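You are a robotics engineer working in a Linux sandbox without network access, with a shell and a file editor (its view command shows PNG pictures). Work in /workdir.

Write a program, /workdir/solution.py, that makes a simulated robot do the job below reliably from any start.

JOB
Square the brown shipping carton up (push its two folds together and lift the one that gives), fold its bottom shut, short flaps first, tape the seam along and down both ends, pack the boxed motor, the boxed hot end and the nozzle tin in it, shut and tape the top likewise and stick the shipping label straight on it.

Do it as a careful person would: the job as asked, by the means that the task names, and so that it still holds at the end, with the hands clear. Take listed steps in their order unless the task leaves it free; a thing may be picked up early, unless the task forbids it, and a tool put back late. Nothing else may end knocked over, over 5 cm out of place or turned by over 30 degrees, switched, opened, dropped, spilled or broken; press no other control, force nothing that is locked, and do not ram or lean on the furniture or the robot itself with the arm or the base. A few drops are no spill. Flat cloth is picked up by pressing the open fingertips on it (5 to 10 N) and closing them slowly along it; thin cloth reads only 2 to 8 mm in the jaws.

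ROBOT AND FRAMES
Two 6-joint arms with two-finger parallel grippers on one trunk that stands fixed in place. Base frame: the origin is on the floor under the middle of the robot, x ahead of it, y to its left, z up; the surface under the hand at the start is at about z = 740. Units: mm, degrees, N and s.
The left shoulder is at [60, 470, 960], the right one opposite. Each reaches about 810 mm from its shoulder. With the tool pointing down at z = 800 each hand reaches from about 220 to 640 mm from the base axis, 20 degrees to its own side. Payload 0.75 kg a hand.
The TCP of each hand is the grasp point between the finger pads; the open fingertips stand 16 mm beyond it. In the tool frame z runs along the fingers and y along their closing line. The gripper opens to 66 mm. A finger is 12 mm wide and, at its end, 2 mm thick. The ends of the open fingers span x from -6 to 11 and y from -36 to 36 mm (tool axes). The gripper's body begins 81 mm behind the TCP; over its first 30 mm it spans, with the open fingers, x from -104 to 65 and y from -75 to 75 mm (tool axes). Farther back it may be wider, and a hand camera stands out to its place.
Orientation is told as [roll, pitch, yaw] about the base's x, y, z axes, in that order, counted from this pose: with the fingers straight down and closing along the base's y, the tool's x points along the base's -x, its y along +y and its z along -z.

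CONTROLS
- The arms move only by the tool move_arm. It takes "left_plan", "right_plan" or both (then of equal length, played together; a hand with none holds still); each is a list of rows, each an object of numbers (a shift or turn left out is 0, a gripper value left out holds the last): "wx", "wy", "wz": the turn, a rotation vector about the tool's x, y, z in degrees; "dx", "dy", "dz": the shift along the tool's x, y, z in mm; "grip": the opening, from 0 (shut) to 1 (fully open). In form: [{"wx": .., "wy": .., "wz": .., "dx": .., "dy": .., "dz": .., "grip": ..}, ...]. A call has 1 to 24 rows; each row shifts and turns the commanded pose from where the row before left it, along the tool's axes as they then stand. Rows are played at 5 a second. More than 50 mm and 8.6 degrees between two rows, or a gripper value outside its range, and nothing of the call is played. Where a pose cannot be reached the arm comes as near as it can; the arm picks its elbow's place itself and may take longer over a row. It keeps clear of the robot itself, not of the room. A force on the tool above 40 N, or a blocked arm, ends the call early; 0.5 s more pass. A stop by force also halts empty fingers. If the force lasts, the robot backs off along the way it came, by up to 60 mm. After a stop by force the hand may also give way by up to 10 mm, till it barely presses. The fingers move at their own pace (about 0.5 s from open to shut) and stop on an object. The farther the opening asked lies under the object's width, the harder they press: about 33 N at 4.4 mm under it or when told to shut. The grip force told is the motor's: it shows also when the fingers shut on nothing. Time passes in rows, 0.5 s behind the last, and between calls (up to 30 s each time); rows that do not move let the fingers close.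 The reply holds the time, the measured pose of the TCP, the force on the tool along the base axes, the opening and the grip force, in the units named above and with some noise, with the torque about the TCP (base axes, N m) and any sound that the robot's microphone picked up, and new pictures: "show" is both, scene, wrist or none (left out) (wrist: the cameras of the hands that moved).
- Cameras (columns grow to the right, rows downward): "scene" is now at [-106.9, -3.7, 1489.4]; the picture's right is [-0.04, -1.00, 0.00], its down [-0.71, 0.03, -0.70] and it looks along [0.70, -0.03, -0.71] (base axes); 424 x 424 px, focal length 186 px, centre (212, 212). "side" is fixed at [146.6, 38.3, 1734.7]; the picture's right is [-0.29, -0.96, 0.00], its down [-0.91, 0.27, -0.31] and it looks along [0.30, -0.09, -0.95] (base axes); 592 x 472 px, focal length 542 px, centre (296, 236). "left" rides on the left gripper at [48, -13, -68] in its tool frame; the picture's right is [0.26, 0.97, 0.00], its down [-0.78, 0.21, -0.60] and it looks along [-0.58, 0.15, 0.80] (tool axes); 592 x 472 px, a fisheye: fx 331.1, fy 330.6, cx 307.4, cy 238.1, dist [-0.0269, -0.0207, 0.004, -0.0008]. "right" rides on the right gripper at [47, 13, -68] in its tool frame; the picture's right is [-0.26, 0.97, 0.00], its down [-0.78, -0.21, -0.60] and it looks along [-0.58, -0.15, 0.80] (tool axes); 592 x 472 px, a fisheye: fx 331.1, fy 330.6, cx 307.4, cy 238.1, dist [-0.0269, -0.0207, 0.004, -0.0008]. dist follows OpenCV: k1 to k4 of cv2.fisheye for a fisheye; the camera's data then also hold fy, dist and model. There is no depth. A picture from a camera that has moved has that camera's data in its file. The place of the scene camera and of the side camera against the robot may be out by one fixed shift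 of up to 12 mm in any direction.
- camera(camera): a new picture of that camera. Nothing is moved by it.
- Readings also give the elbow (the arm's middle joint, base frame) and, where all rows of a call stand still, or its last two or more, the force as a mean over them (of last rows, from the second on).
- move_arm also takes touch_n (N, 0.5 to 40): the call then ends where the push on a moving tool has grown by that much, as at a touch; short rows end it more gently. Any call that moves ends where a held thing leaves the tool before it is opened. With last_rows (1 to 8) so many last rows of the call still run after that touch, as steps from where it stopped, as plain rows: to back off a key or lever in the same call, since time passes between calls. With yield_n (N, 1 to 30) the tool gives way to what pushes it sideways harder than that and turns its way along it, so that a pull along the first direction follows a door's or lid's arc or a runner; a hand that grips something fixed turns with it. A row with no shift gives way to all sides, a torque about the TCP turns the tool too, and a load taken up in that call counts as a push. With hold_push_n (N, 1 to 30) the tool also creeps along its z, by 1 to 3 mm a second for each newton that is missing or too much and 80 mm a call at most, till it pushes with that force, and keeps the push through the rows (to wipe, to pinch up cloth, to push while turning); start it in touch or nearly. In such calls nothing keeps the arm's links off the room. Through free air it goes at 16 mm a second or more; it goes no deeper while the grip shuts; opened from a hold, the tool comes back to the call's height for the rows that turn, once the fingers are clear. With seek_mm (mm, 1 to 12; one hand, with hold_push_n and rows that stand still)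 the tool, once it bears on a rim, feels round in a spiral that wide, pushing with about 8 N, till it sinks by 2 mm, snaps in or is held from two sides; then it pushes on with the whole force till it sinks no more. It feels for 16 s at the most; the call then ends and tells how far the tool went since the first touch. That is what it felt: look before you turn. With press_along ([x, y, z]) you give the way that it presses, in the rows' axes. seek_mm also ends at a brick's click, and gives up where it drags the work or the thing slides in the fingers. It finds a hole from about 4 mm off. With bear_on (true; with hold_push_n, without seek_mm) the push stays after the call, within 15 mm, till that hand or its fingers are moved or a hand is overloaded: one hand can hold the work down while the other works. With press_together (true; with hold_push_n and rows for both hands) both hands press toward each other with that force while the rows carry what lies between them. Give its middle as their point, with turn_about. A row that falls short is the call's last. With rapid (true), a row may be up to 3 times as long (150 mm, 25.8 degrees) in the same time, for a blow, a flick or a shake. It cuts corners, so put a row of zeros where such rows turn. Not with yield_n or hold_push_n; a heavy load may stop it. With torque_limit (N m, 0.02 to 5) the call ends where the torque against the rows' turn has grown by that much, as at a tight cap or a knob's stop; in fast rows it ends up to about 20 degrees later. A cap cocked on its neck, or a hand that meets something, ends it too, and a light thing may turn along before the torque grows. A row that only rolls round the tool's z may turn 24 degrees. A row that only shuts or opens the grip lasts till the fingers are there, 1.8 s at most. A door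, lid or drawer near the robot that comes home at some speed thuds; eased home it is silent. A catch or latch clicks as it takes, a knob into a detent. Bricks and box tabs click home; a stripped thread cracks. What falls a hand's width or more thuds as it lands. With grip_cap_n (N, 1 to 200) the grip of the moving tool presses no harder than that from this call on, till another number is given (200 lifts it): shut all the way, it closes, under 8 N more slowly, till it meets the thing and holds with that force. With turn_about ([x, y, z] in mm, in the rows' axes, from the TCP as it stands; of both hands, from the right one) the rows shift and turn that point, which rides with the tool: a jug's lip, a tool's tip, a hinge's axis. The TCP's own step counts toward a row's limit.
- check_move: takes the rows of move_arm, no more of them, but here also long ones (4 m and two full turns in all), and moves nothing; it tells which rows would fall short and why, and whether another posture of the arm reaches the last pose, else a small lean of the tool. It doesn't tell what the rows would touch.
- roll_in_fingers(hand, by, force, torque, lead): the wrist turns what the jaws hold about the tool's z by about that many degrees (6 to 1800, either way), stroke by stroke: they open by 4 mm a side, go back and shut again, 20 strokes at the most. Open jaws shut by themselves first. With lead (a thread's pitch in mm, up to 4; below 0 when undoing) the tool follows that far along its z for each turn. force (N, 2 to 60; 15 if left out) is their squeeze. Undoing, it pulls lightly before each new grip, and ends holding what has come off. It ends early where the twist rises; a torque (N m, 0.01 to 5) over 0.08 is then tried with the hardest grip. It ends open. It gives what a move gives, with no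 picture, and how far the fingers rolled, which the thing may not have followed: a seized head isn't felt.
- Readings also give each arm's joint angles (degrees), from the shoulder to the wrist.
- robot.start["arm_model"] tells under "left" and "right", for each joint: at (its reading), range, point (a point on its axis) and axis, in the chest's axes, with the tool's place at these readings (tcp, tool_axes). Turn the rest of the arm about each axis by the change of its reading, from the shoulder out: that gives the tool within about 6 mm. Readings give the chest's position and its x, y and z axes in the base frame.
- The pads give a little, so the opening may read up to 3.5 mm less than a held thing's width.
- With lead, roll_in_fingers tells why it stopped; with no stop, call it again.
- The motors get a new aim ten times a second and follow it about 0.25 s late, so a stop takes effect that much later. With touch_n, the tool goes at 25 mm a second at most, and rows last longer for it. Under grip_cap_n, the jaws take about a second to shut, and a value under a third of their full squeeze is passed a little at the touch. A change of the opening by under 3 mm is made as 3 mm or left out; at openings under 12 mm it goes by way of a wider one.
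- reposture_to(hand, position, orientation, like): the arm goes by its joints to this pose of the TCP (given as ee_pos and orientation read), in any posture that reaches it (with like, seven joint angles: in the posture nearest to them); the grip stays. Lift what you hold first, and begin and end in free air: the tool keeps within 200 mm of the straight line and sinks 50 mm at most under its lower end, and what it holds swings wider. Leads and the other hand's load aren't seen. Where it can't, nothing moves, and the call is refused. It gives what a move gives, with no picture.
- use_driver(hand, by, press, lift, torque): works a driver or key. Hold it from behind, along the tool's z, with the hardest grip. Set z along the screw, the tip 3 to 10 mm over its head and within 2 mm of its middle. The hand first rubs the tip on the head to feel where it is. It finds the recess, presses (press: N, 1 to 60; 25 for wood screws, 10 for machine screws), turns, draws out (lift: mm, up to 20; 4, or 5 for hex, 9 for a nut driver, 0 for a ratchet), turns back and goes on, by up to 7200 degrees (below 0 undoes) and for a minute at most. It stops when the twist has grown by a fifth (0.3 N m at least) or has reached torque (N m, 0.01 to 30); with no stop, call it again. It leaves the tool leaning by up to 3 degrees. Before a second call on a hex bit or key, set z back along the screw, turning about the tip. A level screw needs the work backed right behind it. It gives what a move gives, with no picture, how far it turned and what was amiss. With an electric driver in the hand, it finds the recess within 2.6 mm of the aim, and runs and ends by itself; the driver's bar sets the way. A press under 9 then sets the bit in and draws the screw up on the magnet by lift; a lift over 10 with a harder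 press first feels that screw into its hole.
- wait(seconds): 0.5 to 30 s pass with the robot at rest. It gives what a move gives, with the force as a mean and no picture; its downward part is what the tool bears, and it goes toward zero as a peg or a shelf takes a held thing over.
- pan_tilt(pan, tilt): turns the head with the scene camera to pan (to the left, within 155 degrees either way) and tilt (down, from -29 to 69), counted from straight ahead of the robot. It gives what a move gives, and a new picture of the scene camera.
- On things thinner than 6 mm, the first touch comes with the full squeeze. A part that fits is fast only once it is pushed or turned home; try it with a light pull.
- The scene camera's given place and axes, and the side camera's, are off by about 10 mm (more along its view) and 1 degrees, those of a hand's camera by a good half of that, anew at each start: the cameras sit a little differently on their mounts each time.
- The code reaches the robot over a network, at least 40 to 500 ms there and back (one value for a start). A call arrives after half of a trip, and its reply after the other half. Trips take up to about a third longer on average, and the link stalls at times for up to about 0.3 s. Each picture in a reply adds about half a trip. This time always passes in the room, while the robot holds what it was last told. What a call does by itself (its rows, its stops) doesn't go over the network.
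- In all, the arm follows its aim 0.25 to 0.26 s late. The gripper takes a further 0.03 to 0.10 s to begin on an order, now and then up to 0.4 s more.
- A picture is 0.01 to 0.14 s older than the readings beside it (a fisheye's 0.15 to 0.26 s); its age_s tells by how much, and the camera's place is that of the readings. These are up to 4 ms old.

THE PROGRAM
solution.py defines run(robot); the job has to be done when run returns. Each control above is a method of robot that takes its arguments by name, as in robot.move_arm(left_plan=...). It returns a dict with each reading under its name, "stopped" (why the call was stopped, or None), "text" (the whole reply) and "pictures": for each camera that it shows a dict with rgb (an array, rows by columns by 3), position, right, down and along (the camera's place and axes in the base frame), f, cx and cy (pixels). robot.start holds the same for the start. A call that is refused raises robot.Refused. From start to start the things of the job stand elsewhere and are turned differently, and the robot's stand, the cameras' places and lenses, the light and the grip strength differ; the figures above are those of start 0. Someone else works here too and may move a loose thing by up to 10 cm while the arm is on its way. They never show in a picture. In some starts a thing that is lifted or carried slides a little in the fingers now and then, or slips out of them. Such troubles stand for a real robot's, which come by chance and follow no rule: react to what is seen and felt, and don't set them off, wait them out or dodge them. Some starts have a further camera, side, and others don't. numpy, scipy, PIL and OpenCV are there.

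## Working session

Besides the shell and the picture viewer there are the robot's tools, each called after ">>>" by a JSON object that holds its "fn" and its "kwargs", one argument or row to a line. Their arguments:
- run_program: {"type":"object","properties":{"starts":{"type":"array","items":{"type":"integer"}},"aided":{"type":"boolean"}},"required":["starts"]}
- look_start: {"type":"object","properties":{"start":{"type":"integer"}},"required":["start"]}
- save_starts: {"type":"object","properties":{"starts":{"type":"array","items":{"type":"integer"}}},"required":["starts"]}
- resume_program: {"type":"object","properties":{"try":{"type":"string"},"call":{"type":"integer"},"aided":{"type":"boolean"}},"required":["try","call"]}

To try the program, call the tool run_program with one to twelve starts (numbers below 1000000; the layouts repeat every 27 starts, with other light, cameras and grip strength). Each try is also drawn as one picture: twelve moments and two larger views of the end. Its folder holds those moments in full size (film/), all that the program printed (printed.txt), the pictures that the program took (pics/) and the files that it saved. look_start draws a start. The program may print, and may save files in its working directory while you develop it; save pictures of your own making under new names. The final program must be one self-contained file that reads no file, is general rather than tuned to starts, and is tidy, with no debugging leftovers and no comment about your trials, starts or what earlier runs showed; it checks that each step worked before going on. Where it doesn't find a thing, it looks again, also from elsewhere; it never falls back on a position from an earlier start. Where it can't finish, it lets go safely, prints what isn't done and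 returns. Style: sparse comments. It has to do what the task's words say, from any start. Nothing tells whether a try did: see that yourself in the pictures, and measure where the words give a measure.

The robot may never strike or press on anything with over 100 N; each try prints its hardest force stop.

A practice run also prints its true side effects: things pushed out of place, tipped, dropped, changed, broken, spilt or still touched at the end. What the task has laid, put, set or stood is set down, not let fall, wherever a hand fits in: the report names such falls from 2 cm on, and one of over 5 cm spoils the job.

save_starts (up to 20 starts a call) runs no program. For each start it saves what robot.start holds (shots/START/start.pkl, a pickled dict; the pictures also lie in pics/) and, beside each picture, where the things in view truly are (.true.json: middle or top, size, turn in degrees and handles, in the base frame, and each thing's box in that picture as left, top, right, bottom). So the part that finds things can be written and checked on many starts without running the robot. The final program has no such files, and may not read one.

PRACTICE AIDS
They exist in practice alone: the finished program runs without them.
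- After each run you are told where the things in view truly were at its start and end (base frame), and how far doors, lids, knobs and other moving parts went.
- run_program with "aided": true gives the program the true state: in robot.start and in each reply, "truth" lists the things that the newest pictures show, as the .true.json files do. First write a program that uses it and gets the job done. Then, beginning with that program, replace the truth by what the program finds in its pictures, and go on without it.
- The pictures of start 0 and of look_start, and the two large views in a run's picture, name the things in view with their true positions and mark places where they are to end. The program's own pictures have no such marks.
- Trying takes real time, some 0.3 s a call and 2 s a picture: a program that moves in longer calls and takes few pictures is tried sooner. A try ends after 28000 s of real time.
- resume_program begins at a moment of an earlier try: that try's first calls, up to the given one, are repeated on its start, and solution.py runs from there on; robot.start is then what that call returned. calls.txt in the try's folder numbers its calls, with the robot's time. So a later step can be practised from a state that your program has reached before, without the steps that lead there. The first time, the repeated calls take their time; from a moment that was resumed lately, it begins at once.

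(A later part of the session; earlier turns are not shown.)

View /workdir/v/b.jpg

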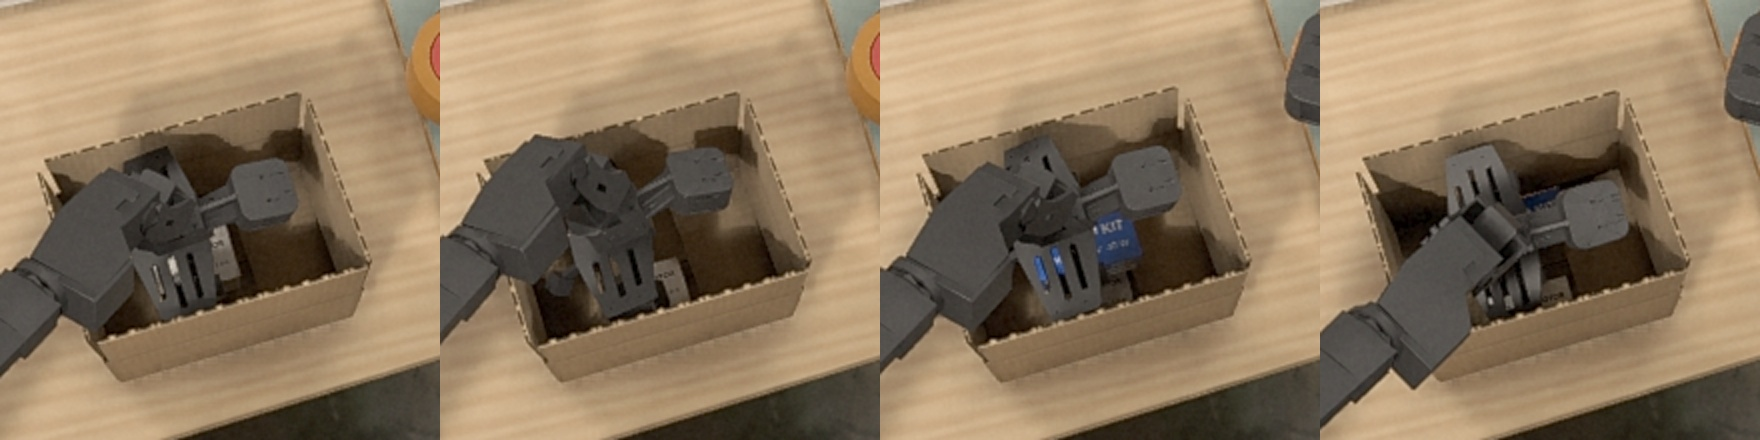

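```bash
cd /workdir && ls && wc -l src/*.py && cat build.sh
```

```text
__pycache__
ba.py
build.sh
cal
crop.py
dev.py
dry.py
dry_extra.py
ed.py
last.sh
ld.py
mont.py
pics
runs
sfm.py
shots
solution.py
src
start0
t1.py
t10.py
t11.py
t12.py
t13.py
t14.py
t15.py
t16.py
t17.py
t18.py
t2.py
t20.py
t21.py
t22.py
t3.py
t30.py
t31.py
t32.py
t4.py
t5.py
t6.py
t7.py
t8.py
t9.py
v
vd.py
   45 src/base0.py
  128 src/bot1.py
  107 src/calib.py
   44 src/cam.py
  107 src/devrig.py
    9 src/exp.py
   23 src/exp_flip.py
   21 src/exp_fold.py
   23 src/exp_gun.py
   14 src/exp_label.py
   22 src/exp_long.py
   63 src/exp_old1.py
   24 src/exp_sq.py
   25 src/exp_stand.py
  431 src/job.py
  128 src/kin.py
  186 src/rig.py
  228 src/see.py
 1628 total
cd /workdir; for f in runs/*/cal_*.pkl; do [ -f $f ] && cp -n $f cal/$(basename $f | cut -c5-); done
(cat src/kin.py src/cam.py src/calib.py src/rig.py; [ -f src/see.py ] && cat src/see.py; [ -f src/job.py ] && cat src/job.py; echo "RESUME=${1:-None}"; cat src/devrig.py src/exp.py) > solution.py; python3 -m py_compile solution.py
```

```bash
cd /workdir && sed -n 1,420p src/job.py
```

```text
# ---------------------------------------------------------------- the job

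FLAT, STRAIGHT, SLANTED = Place(A(520, 15, BENCH), -90), Place(A(395, 15, BENCH), -90), Place(A(403, -40, BENCH), -45)
TAPING = Place(A(395, -44, BENCH), -36)
GOODS = (Good('boxed motor', (72, 50, 42), (-0.3, 1, 0.3), -12, 12, -20),
         Good('boxed hot end', (96, 48, 30), (-0.5, 0, 0.5), -12, 12, 20),
         Good('nozzle tin', (53, 53, 24), (1, -0.7, -0.3), 70, 38, 0))
SKEW, FLAP = (80, 100), (-6, 110)
PIVOT = A(3, 0, 10)


def blade(c, s, turn, depth, z, tilt=57, width=66):
    """The pose with the lower fingertip at depth past the near edge of the lying carton."""
    R = aim(c.yaw + 90 + turn, tilt, -90)
    return Pose(c.at(s, depth - 126, z) - R @ A(2.5, width / 2 + 3, 16), R)


def between(a, b, t):
    return Place(a.p + (b.p - a.p) * t, a.yaw + wrap(b.yaw - a.yaw) * t)


class Job(Rig):
    def __init__(self, robot):
        super().__init__(robot)
        self.carton, self.model = Place(A(440, 0, BENCH), -88, (2,)), lying
        self.gun, self.reach, self.droop = Place(A(380, -295, BENCH), 0), None, None

    def both(self, pose, *steps, **options):
        return self.go(**{h: [pose(h, *step) for step in steps] for h in HANDS}, **options)

    def find(self, what, hands, target, far, tilt, fit, least):
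        """Looks at the target, again from elsewhere if need be, until the fit is good."""
        for k, aside in enumerate((0 * X, A(30, 50, 30), A(-20, -50, 40))):
            self.go(**{h: vantage(h, target + aside, far, tilt) for h in hands}, swing=True, rest=2, grip=1)
            found = fit([self.look(camera) for camera in (*hands, 'scene')], k)
            if found.match > least:
                return found
        raise Trouble(f'the {what} was not found')

    def watch(self, *hinges, rise=0):
        middle = np.clip(self.carton.p, A(390, -40, 0), A(470, 40, 0)) + (750 if self.model is lying else 850) * Z
        self.carton = self.find('carton', HANDS, middle, 390, 20, lambda views, k: locate(
            views, self.model, self.carton, 120 + 30 * k, 28 + 20 * k, hinges, rise), 0.25)

    def watch_standing(self):
        self.watch(SKEW, FLAP, FLAP, FLAP, FLAP)

    def repeat(self, step, done, tries=3):
        for _ in range(tries):
            if done():
                return
            step()
        if not done():
            raise Trouble(step.__name__.replace('_', ' ') + ' did not work')

    def seize(self, hand, thing, shape, grasp, width, force):
        """Comes down on the thing, following it if it has moved, and checks that it sits rightly in the jaws."""
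        def look_closely():
            found = locate([self.look(hand)], shape, thing, 42, 12 * (len(shape().blocks) > 0))
            if found.match < 0.3:
                raise Trouble('a thing was no longer where it had been seen')
            return found

        self.move(hand, grasp(thing) + 120 * Z, swing=True, grip=min(1, (width + 26) / 66))
        for _ in range(4):
            self.move(hand, grasp(thing) + 42 * Z)
            self.settle(hand)
            before, thing = thing, look_closely()
            if thing.near(before, 5, 4):
                break
        self.move(hand, grasp(thing), speed=10)
        self.grip(hand, 0, grip_cap_n=force)
        if abs(self.width(hand) - width) > 4.5 or not look_closely().near(thing, 9, 8):
            raise Trouble('a thing was not gripped well')
        return thing

    @property
    def top(self):
        return 179.5 if self.model is upside_down else 108.0

    # ------------------------------------------------------------ squaring up

    def level(self):
        self.watch(rise=1)
        self.shift = (BENCH - self.carton.p[2]) * Z
        self.carton = self.carton._replace(p=self.carton.p + self.shift)

    def slide_flat(self):
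        def press(hand, c, z, force=0):
            s, height = (-160, 8) if hand == 'left' else (105, 12)
            return self.pressing(hand, tip(c.at(s, -20, height + z), aim(-40 * SIDE[hand], 10)), -force * Z)

        c = self.carton
        self.both(press, (c, 80), swing=True, grip=0)
        self.both(press, (c, 12))
        self.both(press, (c, 0, 8), speed=8)
        self.both(press, (between(c, FLAT, 0.5), 0, 8), (FLAT, 0, 8), speed=14)
        self.both(press, (FLAT, 90))
        self.carton = FLAT._replace(angles=c.angles)
        self.watch()

    def take_back_flap(self):
        """The left hand pins the lowest layer while the right works a finger under the top one and pinches it."""
        c, s, turn = self.carton, dict(left=-75, right=95), dict(left=-25, right=10)

        def edge(hand, depth, z, tilt=57, slide=0, width=66):
            return blade(c, s[hand] + slide, turn[hand], depth, z + floor[hand], tilt, width)

        floor = dict(left=0, right=0)
        self.both(edge, (-18, 70, 45), swing=True, grip=1)
        self.both(edge, (-18, 8))
        self.settle(*HANDS)
        if not self.touch_down(*HANDS, depth=27):
            raise Trouble('the bench was not felt')
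        floor = {h: self.pose(h).p[2] + self.pose(h).R[2] @ A(2.5, 36, 16) - BENCH for h in HANDS}
        self.go(left=edge('left', -12, 6.5), right=edge('right', -12, 2), speed=6)
        self.settle(*HANDS, within=1.2)
        self.move('left', edge('left', 7, 6.5), edge('left', 9, 3), edge('left', 10, -6), speed=5)
        self.move('right', *[edge('right', *step) for step in ((7, 1.5), (9, 9), (11, 20, 66))], speed=5)
        self.move('right', *[edge('right', 17 + 7 * k, 20, 68, 5 if k % 2 else -30) for k in range(4)], speed=12)
        self.move('right', edge('right', 42, 45, 75, 5, 3), grip=0, speed=8, rest=3)
        return 1.2 < self.width('right') < 5

    def open_tube(self):
        """Pushes the left fold toward the right one while that side is lifted, and stands the tube up."""
        c = Place(self.carton.at(0, 12), self.carton.yaw + 3)

        def push(a, force=4, gap=0):
            way, out = c.along * cos(a) + Z * sin(a), Z * cos(a) - c.along * sin(a)
            point = c.at(-35 - 150 * cos(a), -20, CARD) + 35 * way + (CARD + gap) * out
            return self.pressing('left', tip(point, aim(c.yaw, 14 + 0.42 * a, -90)), -force * out)

        def lift(a):
            return blade(self.carton, 100, 10, 42, max(45, 3 + 150 * sin(a)), min(90, 70 + a / 2), 3)

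        self.move('left', blade(c, -80, -25, -30, 10), blade(c, -120, -25, -40, 90, 45), speed=20)
        self.move('left', push(10, 0, 100), swing=True, grip=0)
        self.move('left', push(10, 0, 40))
        angles = range(20, 91, 10)
        self.go(left=[push(a) for a in angles], right=[lift(a) for a in angles], speed=12)
        self.move('left', push(70, 0), push(45, 0), push(30, 0, 40), push(20, 0, 150), speed=20)
        self.park('left')
        start, end = self.aimed('right'), A(425, -80, BENCH + 249)
        path = []
        for k in (0, 15, 30, 45, 60, 75, 90):
            p = start.p + (end - start.p) * k / 90
            path.append(Pose(A(*p[:2], BENCH + 25 + 249 * sin(k) + 150 * cos(k)), rot(c.along, -k) @ start.R))
        self.move('right', *path, speed=20)
        down = Pose(end, path[-1].R)
        self.move('right', down - 6 * Z, speed=8)
        self.grip('right', 0.5)
        self.move('right', down.about(end, rot(heading(-45), 15)) + 45 * Z, speed=15)
        self.move('right', self.aimed('right') + A(-50, -70, 30))
        self.model = upside_down
        self.carton = Place(A(*end[:2], BENCH) - 25 * c.along - 75 * heading(c.yaw + 50), c.yaw, (50, 0, 0, 0, 0))
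        self.watch((25, 100))

    def push_folds_together(self):
        """Holds the long flaps next to the two folds and pushes them on past square, since the card springs back."""
        def pinch(hand, c, skew, force=0, rise=0):
            arm = -SIDE[hand] * (62 * c.along + 76.5 * heading(c.yaw + skew))
            pose = Pose(c.p + arm + (243 + rise) * Z, aim(c.yaw + 90 - 90 * SIDE[hand], 28))
            return self.pressing(hand, pose, -force * unit(arm))

        c, skew = self.carton, self.carton.angles[0]
        self.both(pinch, (c, skew, 0, 60), swing=True, grip=0.5)
        self.both(pinch, (c, skew), speed=15)
        self.both(pinch, (c, skew), grip=0, rest=2)
        self.both(pinch, *[(STRAIGHT, a, a / 24) for a in np.linspace(skew + 25, 137, 5)], speed=14, rest=2)
        self.both(pinch, (STRAIGHT, 110, 2), (STRAIGHT, 82), speed=16)
        self.both(pinch, (STRAIGHT, 82), grip=0.5, rest=1)
        self.both(pinch, (STRAIGHT, 82, 0, 60))
        self.carton = STRAIGHT._replace(angles=(80, *c.angles[1:]))
        self.watch((25, 105))

    def turn_to(self, goal):
        def astride(hand, c, gap=0, force=0, rise=0):
            """Open fingers on either side of an upright edge."""
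            k, askew = SIDE[hand], np.clip(-45 - c.yaw, -20, 20)
            inward = k * heading(c.yaw - 40)
            point = c.at(k * (23 * cos(45 + askew) - 113.5), k * (78.5 - 23 * sin(45 + askew)), self.top - 30 + rise)
            pose = tip(point - (3 + gap) * inward, aim(c.yaw + askew + 45 - 90 * k, 30))
            return self.pressing(hand, pose, force * inward, point)

        def turn_carton():
            c = self.carton
            self.both(astride, (c, 45, 0, 110), swing=True, grip=0.7)
            self.both(astride, (c, 45))
            self.both(astride, *[(between(c, goal, t), 0, 1.5) for t in np.linspace(0, 1, 5)], speed=14)
            self.both(astride, (goal, 45), speed=20)
            self.both(astride, (goal, 45, 0, 110))
            self.carton = goal._replace(angles=c.angles)
            self.watch_standing()

        self.repeat(turn_carton, lambda: self.carton.near(goal, 16, 4.5))

    # ------------------------------------------------------------ folding

    def bend_in(self, hinge, out, lean, force, end):
        """Bends two opposite flaps in at once, each with the pad of the outer finger."""
        def with_pad(hand, f, push=0, rise=0):
            face, R = out[hand] * cos(f) + Z * sin(f), rot(np.cross(Z, out[hand]), 25) @ lean[hand]
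            point = hinge[hand] + 58 * (Z * cos(f) - out[hand] * sin(f)) + CARD * face + rise * Z
            return self.pressing(hand, tip(point - 15 * np.sign(out[hand] @ R[:, 1]) * R[:, 1], R), -push * face)

        self.both(with_pad, (-10, 0, 75), swing=True, grip=0.45)
        self.both(with_pad, (-10, 0, 30))
        self.settle(*HANDS, within=3)
        self.both(with_pad, (-10,), *[(f, min(force, f / 5)) for f in np.linspace(0, end, 7)], speed=9, rest=1)
        self.both(with_pad, (65,), (40,), (40, 0, 60), speed=20)

    def fold_short_flaps(self):
        """Folds them so far in that they spring back no higher than about level."""
        def with_tip(hand, f, rise=0):
            R = rot(c.across, -SIDE[hand] * max(0, 150 - f) / 4) @ aim(c.yaw + 90, 15)
            return tip(hinge[hand] + 15 * c.across + 42 * (Z * cos(f) - out[hand] * sin(f)) + rise * Z, R)

        c = self.carton
        out = {h: -SIDE[h] * c.along for h in HANDS}
        hinge = {h: c.at(-110 * SIDE[h], 0.8 * (c.angles[0] - 90) * SIDE[h], self.top - 7) for h in HANDS}
        if min(c.angles[2::2]) < 35:
            self.bend_in(hinge, out, {h: aim(c.yaw + 90, 10) for h in HANDS}, 5, 90)
        self.both(with_tip, (55, 80), swing=True, grip=0)
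        self.both(with_tip, (55, 15))
        self.both(with_tip, *[(f, -5) for f in (70, 85, 100, 115, 130)], (150,), (170,), speed=8, rest=2)
        self.both(with_tip, (150,), (120,), (90,), (55, 20), (55, 85), speed=25)
        self.carton = c._replace(angles=(90, c.angles[1], 92, c.angles[3], 92))
        self.watch((40, 120), FLAP, FLAP, FLAP, FLAP)

    def fold_long_flaps(self):
        self.turn_to(SLANTED)
        c = self.carton
        self.bend_in({h: c.at(-11 * SIDE[h], 75 * SIDE[h], self.top - CARD) for h in HANDS}, {h: SIDE[h] * c.across for h in HANDS},
                     {h: aim(c.yaw + 90 - 90 * SIDE[h], 30) for h in HANDS}, 9, 90)
        self.carton = c._replace(angles=(c.angles[0], 50, c.angles[2], 50, c.angles[4]))
        self.watch_standing()

    def fold_shut(self):
        self.repeat(self.fold_short_flaps, lambda: min(self.carton.angles[2::2]) > 79)
        self.repeat(self.fold_long_flaps, lambda: min(self.carton.angles[1::2]) > 40)
        self.turn_to(TAPING)

    # ------------------------------------------------------------ taping

    def take_gun(self):
        def grasp(at):
            R = aim(at.yaw, 40, 180)
            return Pose(at.at(*HANDLE) + 11 * R[:, 2], R)

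        self.gun = self.find('tape gun', ['right'], self.gun.at(95, 0, 50), 300, 0,
                             lambda views, k: locate(views, gun_shape, self.gun, 120, 30 + 70 * k), 0.33)
        self.gun = self.seize('right', self.gun, gun_shape, grasp, 22, 200)
        take = grasp(self.gun)
        self.reach, self.droop = (self.gun.at(*ROLLER) - take.p - take.R @ PIVOT) @ rot(Z, self.gun.yaw), 44
        self.move('right', take + 40 * Z, speed=8)
        self.move('right', take + 280 * Z, speed=20)
        return take

    def roller(self, point, way, lean, forward=0, down=0):
        """The right hand's pose with the gun's roller at the point, headed that way and pressing with these forces."""
        G = frame(np.cross(Z, way), way * sin(lean) - Z * cos(lean))
        R = G @ aim(0, self.droop, 180)
        return self.pressing('right', Pose(point - G @ self.reach - R @ PIVOT, R), forward * way - down * Z, point)

    def seat_gun(self):
        """Stands the gun on its roller and turns the fingers on the handle to the angle that reaches the whole seam."""
        point, way = self.gun.at(100, 10, BOARD + 12), heading(110)
        self.move('right', self.roller(point + 170 * Z, way, -10), swing=True, speed=25)
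        self.move('right', self.roller(point + 20 * Z, way, -10), speed=25)
        for self.droop in (self.droop, 34):
            self.move('right', self.roller(point, way, -10, 0, 12), speed=8)
        self.move('right', self.roller(point + 220 * Z, way, -10), speed=25)
        self.gauge_gun()

    def gauge_gun(self):
        """Sees how the gun has settled in the fingers."""
        self.move('right', self.roller(self.carton.at(165, 0, self.top + 40), -self.carton.along, 0), swing=True, speed=25)
        p, R = self.pose('right')
        pivot, G = p + R @ PIVOT, R @ aim(0, self.droop, 180).T
        self.move('left', vantage('left', pivot + 90 * G[:, 0], 320, 52), swing=True, grip=1, rest=2)
        W = G @ rot(X, 90)
        views = [View(v.pic, (v.p - pivot) @ W, W.T @ v.R, v.mask) for v in map(self.look, ('left', 'right', 'scene'))]
        found = locate(views, held_gun_shape, Place((self.reach + HANDLE - ROLLER) @ rot(X, 90), 0), 21, 25, rise=1)
        self.reach, self.droop = found.p @ rot(Z, found.yaw) @ rot(X, -90) + ROLLER - HANDLE, self.droop - found.yaw

    def run_tape(self):
        c, end = self.carton, 110 + CARD + 12

        def roll(*steps, speed=8):
            self.move('right', *[self.roller(c.at(-s, 0, self.top + z), -c.along, *more) for s, z, *more in steps], speed=speed)

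        def hold(s, t, turn, tilt, rise, force=0):
            return self.pressing('left', tip(c.at(s, t, self.top + rise), aim(c.yaw + turn, tilt)), -force * Z)

        astride, beside = (-50, 0, 0, 35), (0, 58, -55, 55)
        self.move('left', hold(*astride, 100), swing=True, grip=0.85)
        self.move('left', hold(*astride, 60))
        self.settle('left')
        self.move('left', hold(*astride, 20, 10), hold(*astride, 0, 17), speed=6)
        roll((-end - 35, 0, 0), (-end - 25, -52, 8), speed=15)
        self.settle('right')
        roll((-end, -52, 8, 5.5), (-end, 0, 8, 5.5), (-end + 6, 14, 4, 3), speed=6)
        roll((-103, 12, 0, 0, 10), (-55, 12, -8, 0, 14))
        self.move('left', hold(*astride, 30), hold(*beside, 30), grip=0.3, speed=20)
        self.move('left', hold(*beside, 0, 15), speed=10)
        roll((100, 12, -15, 0, 12), (110, 12, -45, 0, 6), (end + 12, 10, -55, 0, 4), (end + 8, -4, -55))
        roll((end, 0, -55, -5.5), (end, -45, -55, -5.5), (end + 30, -45, -45), speed=6)
        roll((end + 45, -40, -10), (end + 45, 40, 0), speed=15)
        self.move('left', hold(*beside, 70))
        self.park('left')
        roll((-100, 50, 0), speed=25)

    def put_gun_back(self, take):
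        self.move('right', take + 250 * Z, swing=True, speed=25)
        self.move('right', take + 45 * Z, speed=25)
        self.move('right', take + Z, speed=6)
        self.grip('right', 0.72)
        self.move('right', take + 130 * Z, speed=25)

    # ------------------------------------------------------------ turning over

    def lay_down(self):
        """Takes the carton between both hands by its ends and lays it on its side."""
        def squeeze(hand, c, z, turn, gap=0, force=0):
            point = c.at(-SIDE[hand] * (114 + gap), 0, z)
            pose = tip(point, rot(c.along, -turn) @ aim(c.yaw + 90 - 90 * SIDE[hand], 83))
            return self.pressing(hand, pose, SIDE[hand] * force * c.along, point)

        self.turn_to(STRAIGHT)
        c, end = Place(self.carton.at(0, -30), self.carton.yaw), Place(STRAIGHT.at(0, 20), -90)
        self.both(squeeze, (c, 260, 0, 30), swing=True, grip=1)
        self.grip('right', 0)
        self.both(squeeze, (c, 120, 0, 20))
        self.both(squeeze, (c, 120, 0, 0, 6), (c, 150, 0, 0, 6), speed=12)
        self.both(squeeze, *[(between(c, end, a / 90), 150 - a / 8 + 25 * sin(2 * a), a, 0, 6) for a in (25, 45, 65, 90)], speed=20)
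        self.both(squeeze, (end, 101, 90, 0, 6), (end, 104, 90, 20), speed=10)
        self.both(squeeze, (end, 240, 60, 35))
        self.model, self.carton = on_side, end._replace(angles=(90,))
        self.watch(SKEW)

    def stand_upright(self):
        c = self.carton
        take = Pose(c.at(45, -113, 155), aim(c.yaw + 118, 88, -90))
        ready = take - 60 * take.R[:, 2]
        self.park('left')
        self.move('right', ready + 110 * Z, swing=True, grip=0.6)
        self.move('right', ready)
        self.settle('right')
        self.move('right', take, speed=12)
        self.grip('right', 0)
        end = STRAIGHT.at(45, 76.5, 166)
        path = [Pose(take.p + (end - take.p) * a / 90 + (25 + 55 * sin(2 * a)) * Z,
                     rot(Z, (STRAIGHT.yaw - c.yaw) * a / 90) @ rot(c.along, -a) @ take.R) for a in (0, 25, 45, 65, 90)]
        self.move('right', *path, speed=15)
        self.move('right', path[-1] - 29 * Z, speed=8)
        self.grip('right', 0.5)
        self.move('right', path[-1] + 50 * Z, speed=20)
        self.model, self.carton = upright, STRAIGHT._replace(angles=(90, 0, 0, 0, 0))
        self.watch_standing()

    # ------------------------------------------------------------ packing

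    def pack(self, good):
        def grasp(at):
            return Pose(at.at(0, 0, low), aim(wrap(at.yaw + 70, 180) - 70, good.lean))

        board, (_, width, height) = A(420, 330, BENCH + BOARD), good.size
        c, low = self.carton, max(height - 8, 21)
        found = self.find(good.name, ['left'], board + 25 * Z, 310, 0, lambda views, k: spot_good(views[:1], good, board + 25 * X, 200), 0.4)
        take = grasp(self.seize('left', found, good.shape, grasp, width, 16))
        inside = Pose(c.at(good.spot, 0, low + 13), aim(c.yaw, good.lean))
        put = inside.about(inside.p + 96 * Z, rot(c.along, good.roll))
        put.p[2] = BENCH + 5 + low * cos(good.roll) + width / 2 * abs(sin(good.roll))
        self.move('left', take + 30 * Z, speed=10)
        self.move('left', take + 205 * Z, inside + 200 * Z)
        self.move('left', inside + 75 * Z, speed=20)
        self.settle('left')
        self.move('left', inside, speed=9); snap(self)
        self.move('left', put, speed=9); snap(self)
        self.grip('left', (width + 10) / 66, grip_cap_n=200)
        self.move('left', put + 100 * Z, speed=12)
        self.move('left', inside + 200 * Z)
        self.watch_standing()

    # ------------------------------------------------------------ labelling

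    def take_label(self):
        feeder = Place(A(410, -425, BENCH + 89), 0)
        label = self.find('label', ['right'], feeder.p, 230, 0, lambda views, k: locate(views[:1], label_shape, feeder, 120, 40), 0.45)
        take = Pose(label.at(-53, -30, 1), aim(label.yaw + 55, 80, 90))
        ready = take - 60 * take.R[:, 2]
        self.move('right', ready + 100 * Z, swing=True, grip=0.35)
        self.move('right', ready)
        self.move('right', take, speed=10)
        self.settle('right')
        self.grip('right', 0)
        self.move('right', take - 15 * label.along + 5 * Z, take - 25 * label.along + 50 * Z, speed=7)
        goal = Place(self.carton.at(0, -28, self.top), self.carton.yaw)
        put = take.about(label.p, rot(Z, goal.yaw - label.yaw)) + (goal.at(-10, 0, 12) - label.p)
        self.move('right', take + 150 * Z, put + 70 * Z, swing=True, speed=25)
        self.move('right', put, speed=7)
        return goal

    def see_label(self, goal):
        return self.find('label', ['left'], goal.p, 290, 20, lambda views, k: locate(views, label_shape, goal, 60, 30), 0.35)

    def stick_label(self):
        goal = self.take_label()
        for _ in range(4):
            label = self.see_label(goal)
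            if label.near(goal, 5, 1.5):
                break
            self.move('right', self.aimed('right').about(label.p, rot(Z, goal.yaw - label.yaw)) + (goal.p - label.p), speed=6, rest=1)

        def dab(s):
            pose = tip(label.at(s, 0), aim(label.yaw - 15, 42))
            self.move('left', pose + 50 * Z, swing=True, grip=0.6)
            self.move('left', pose + 10 * Z, self.pressing('left', pose, -10 * Z), speed=8)
```

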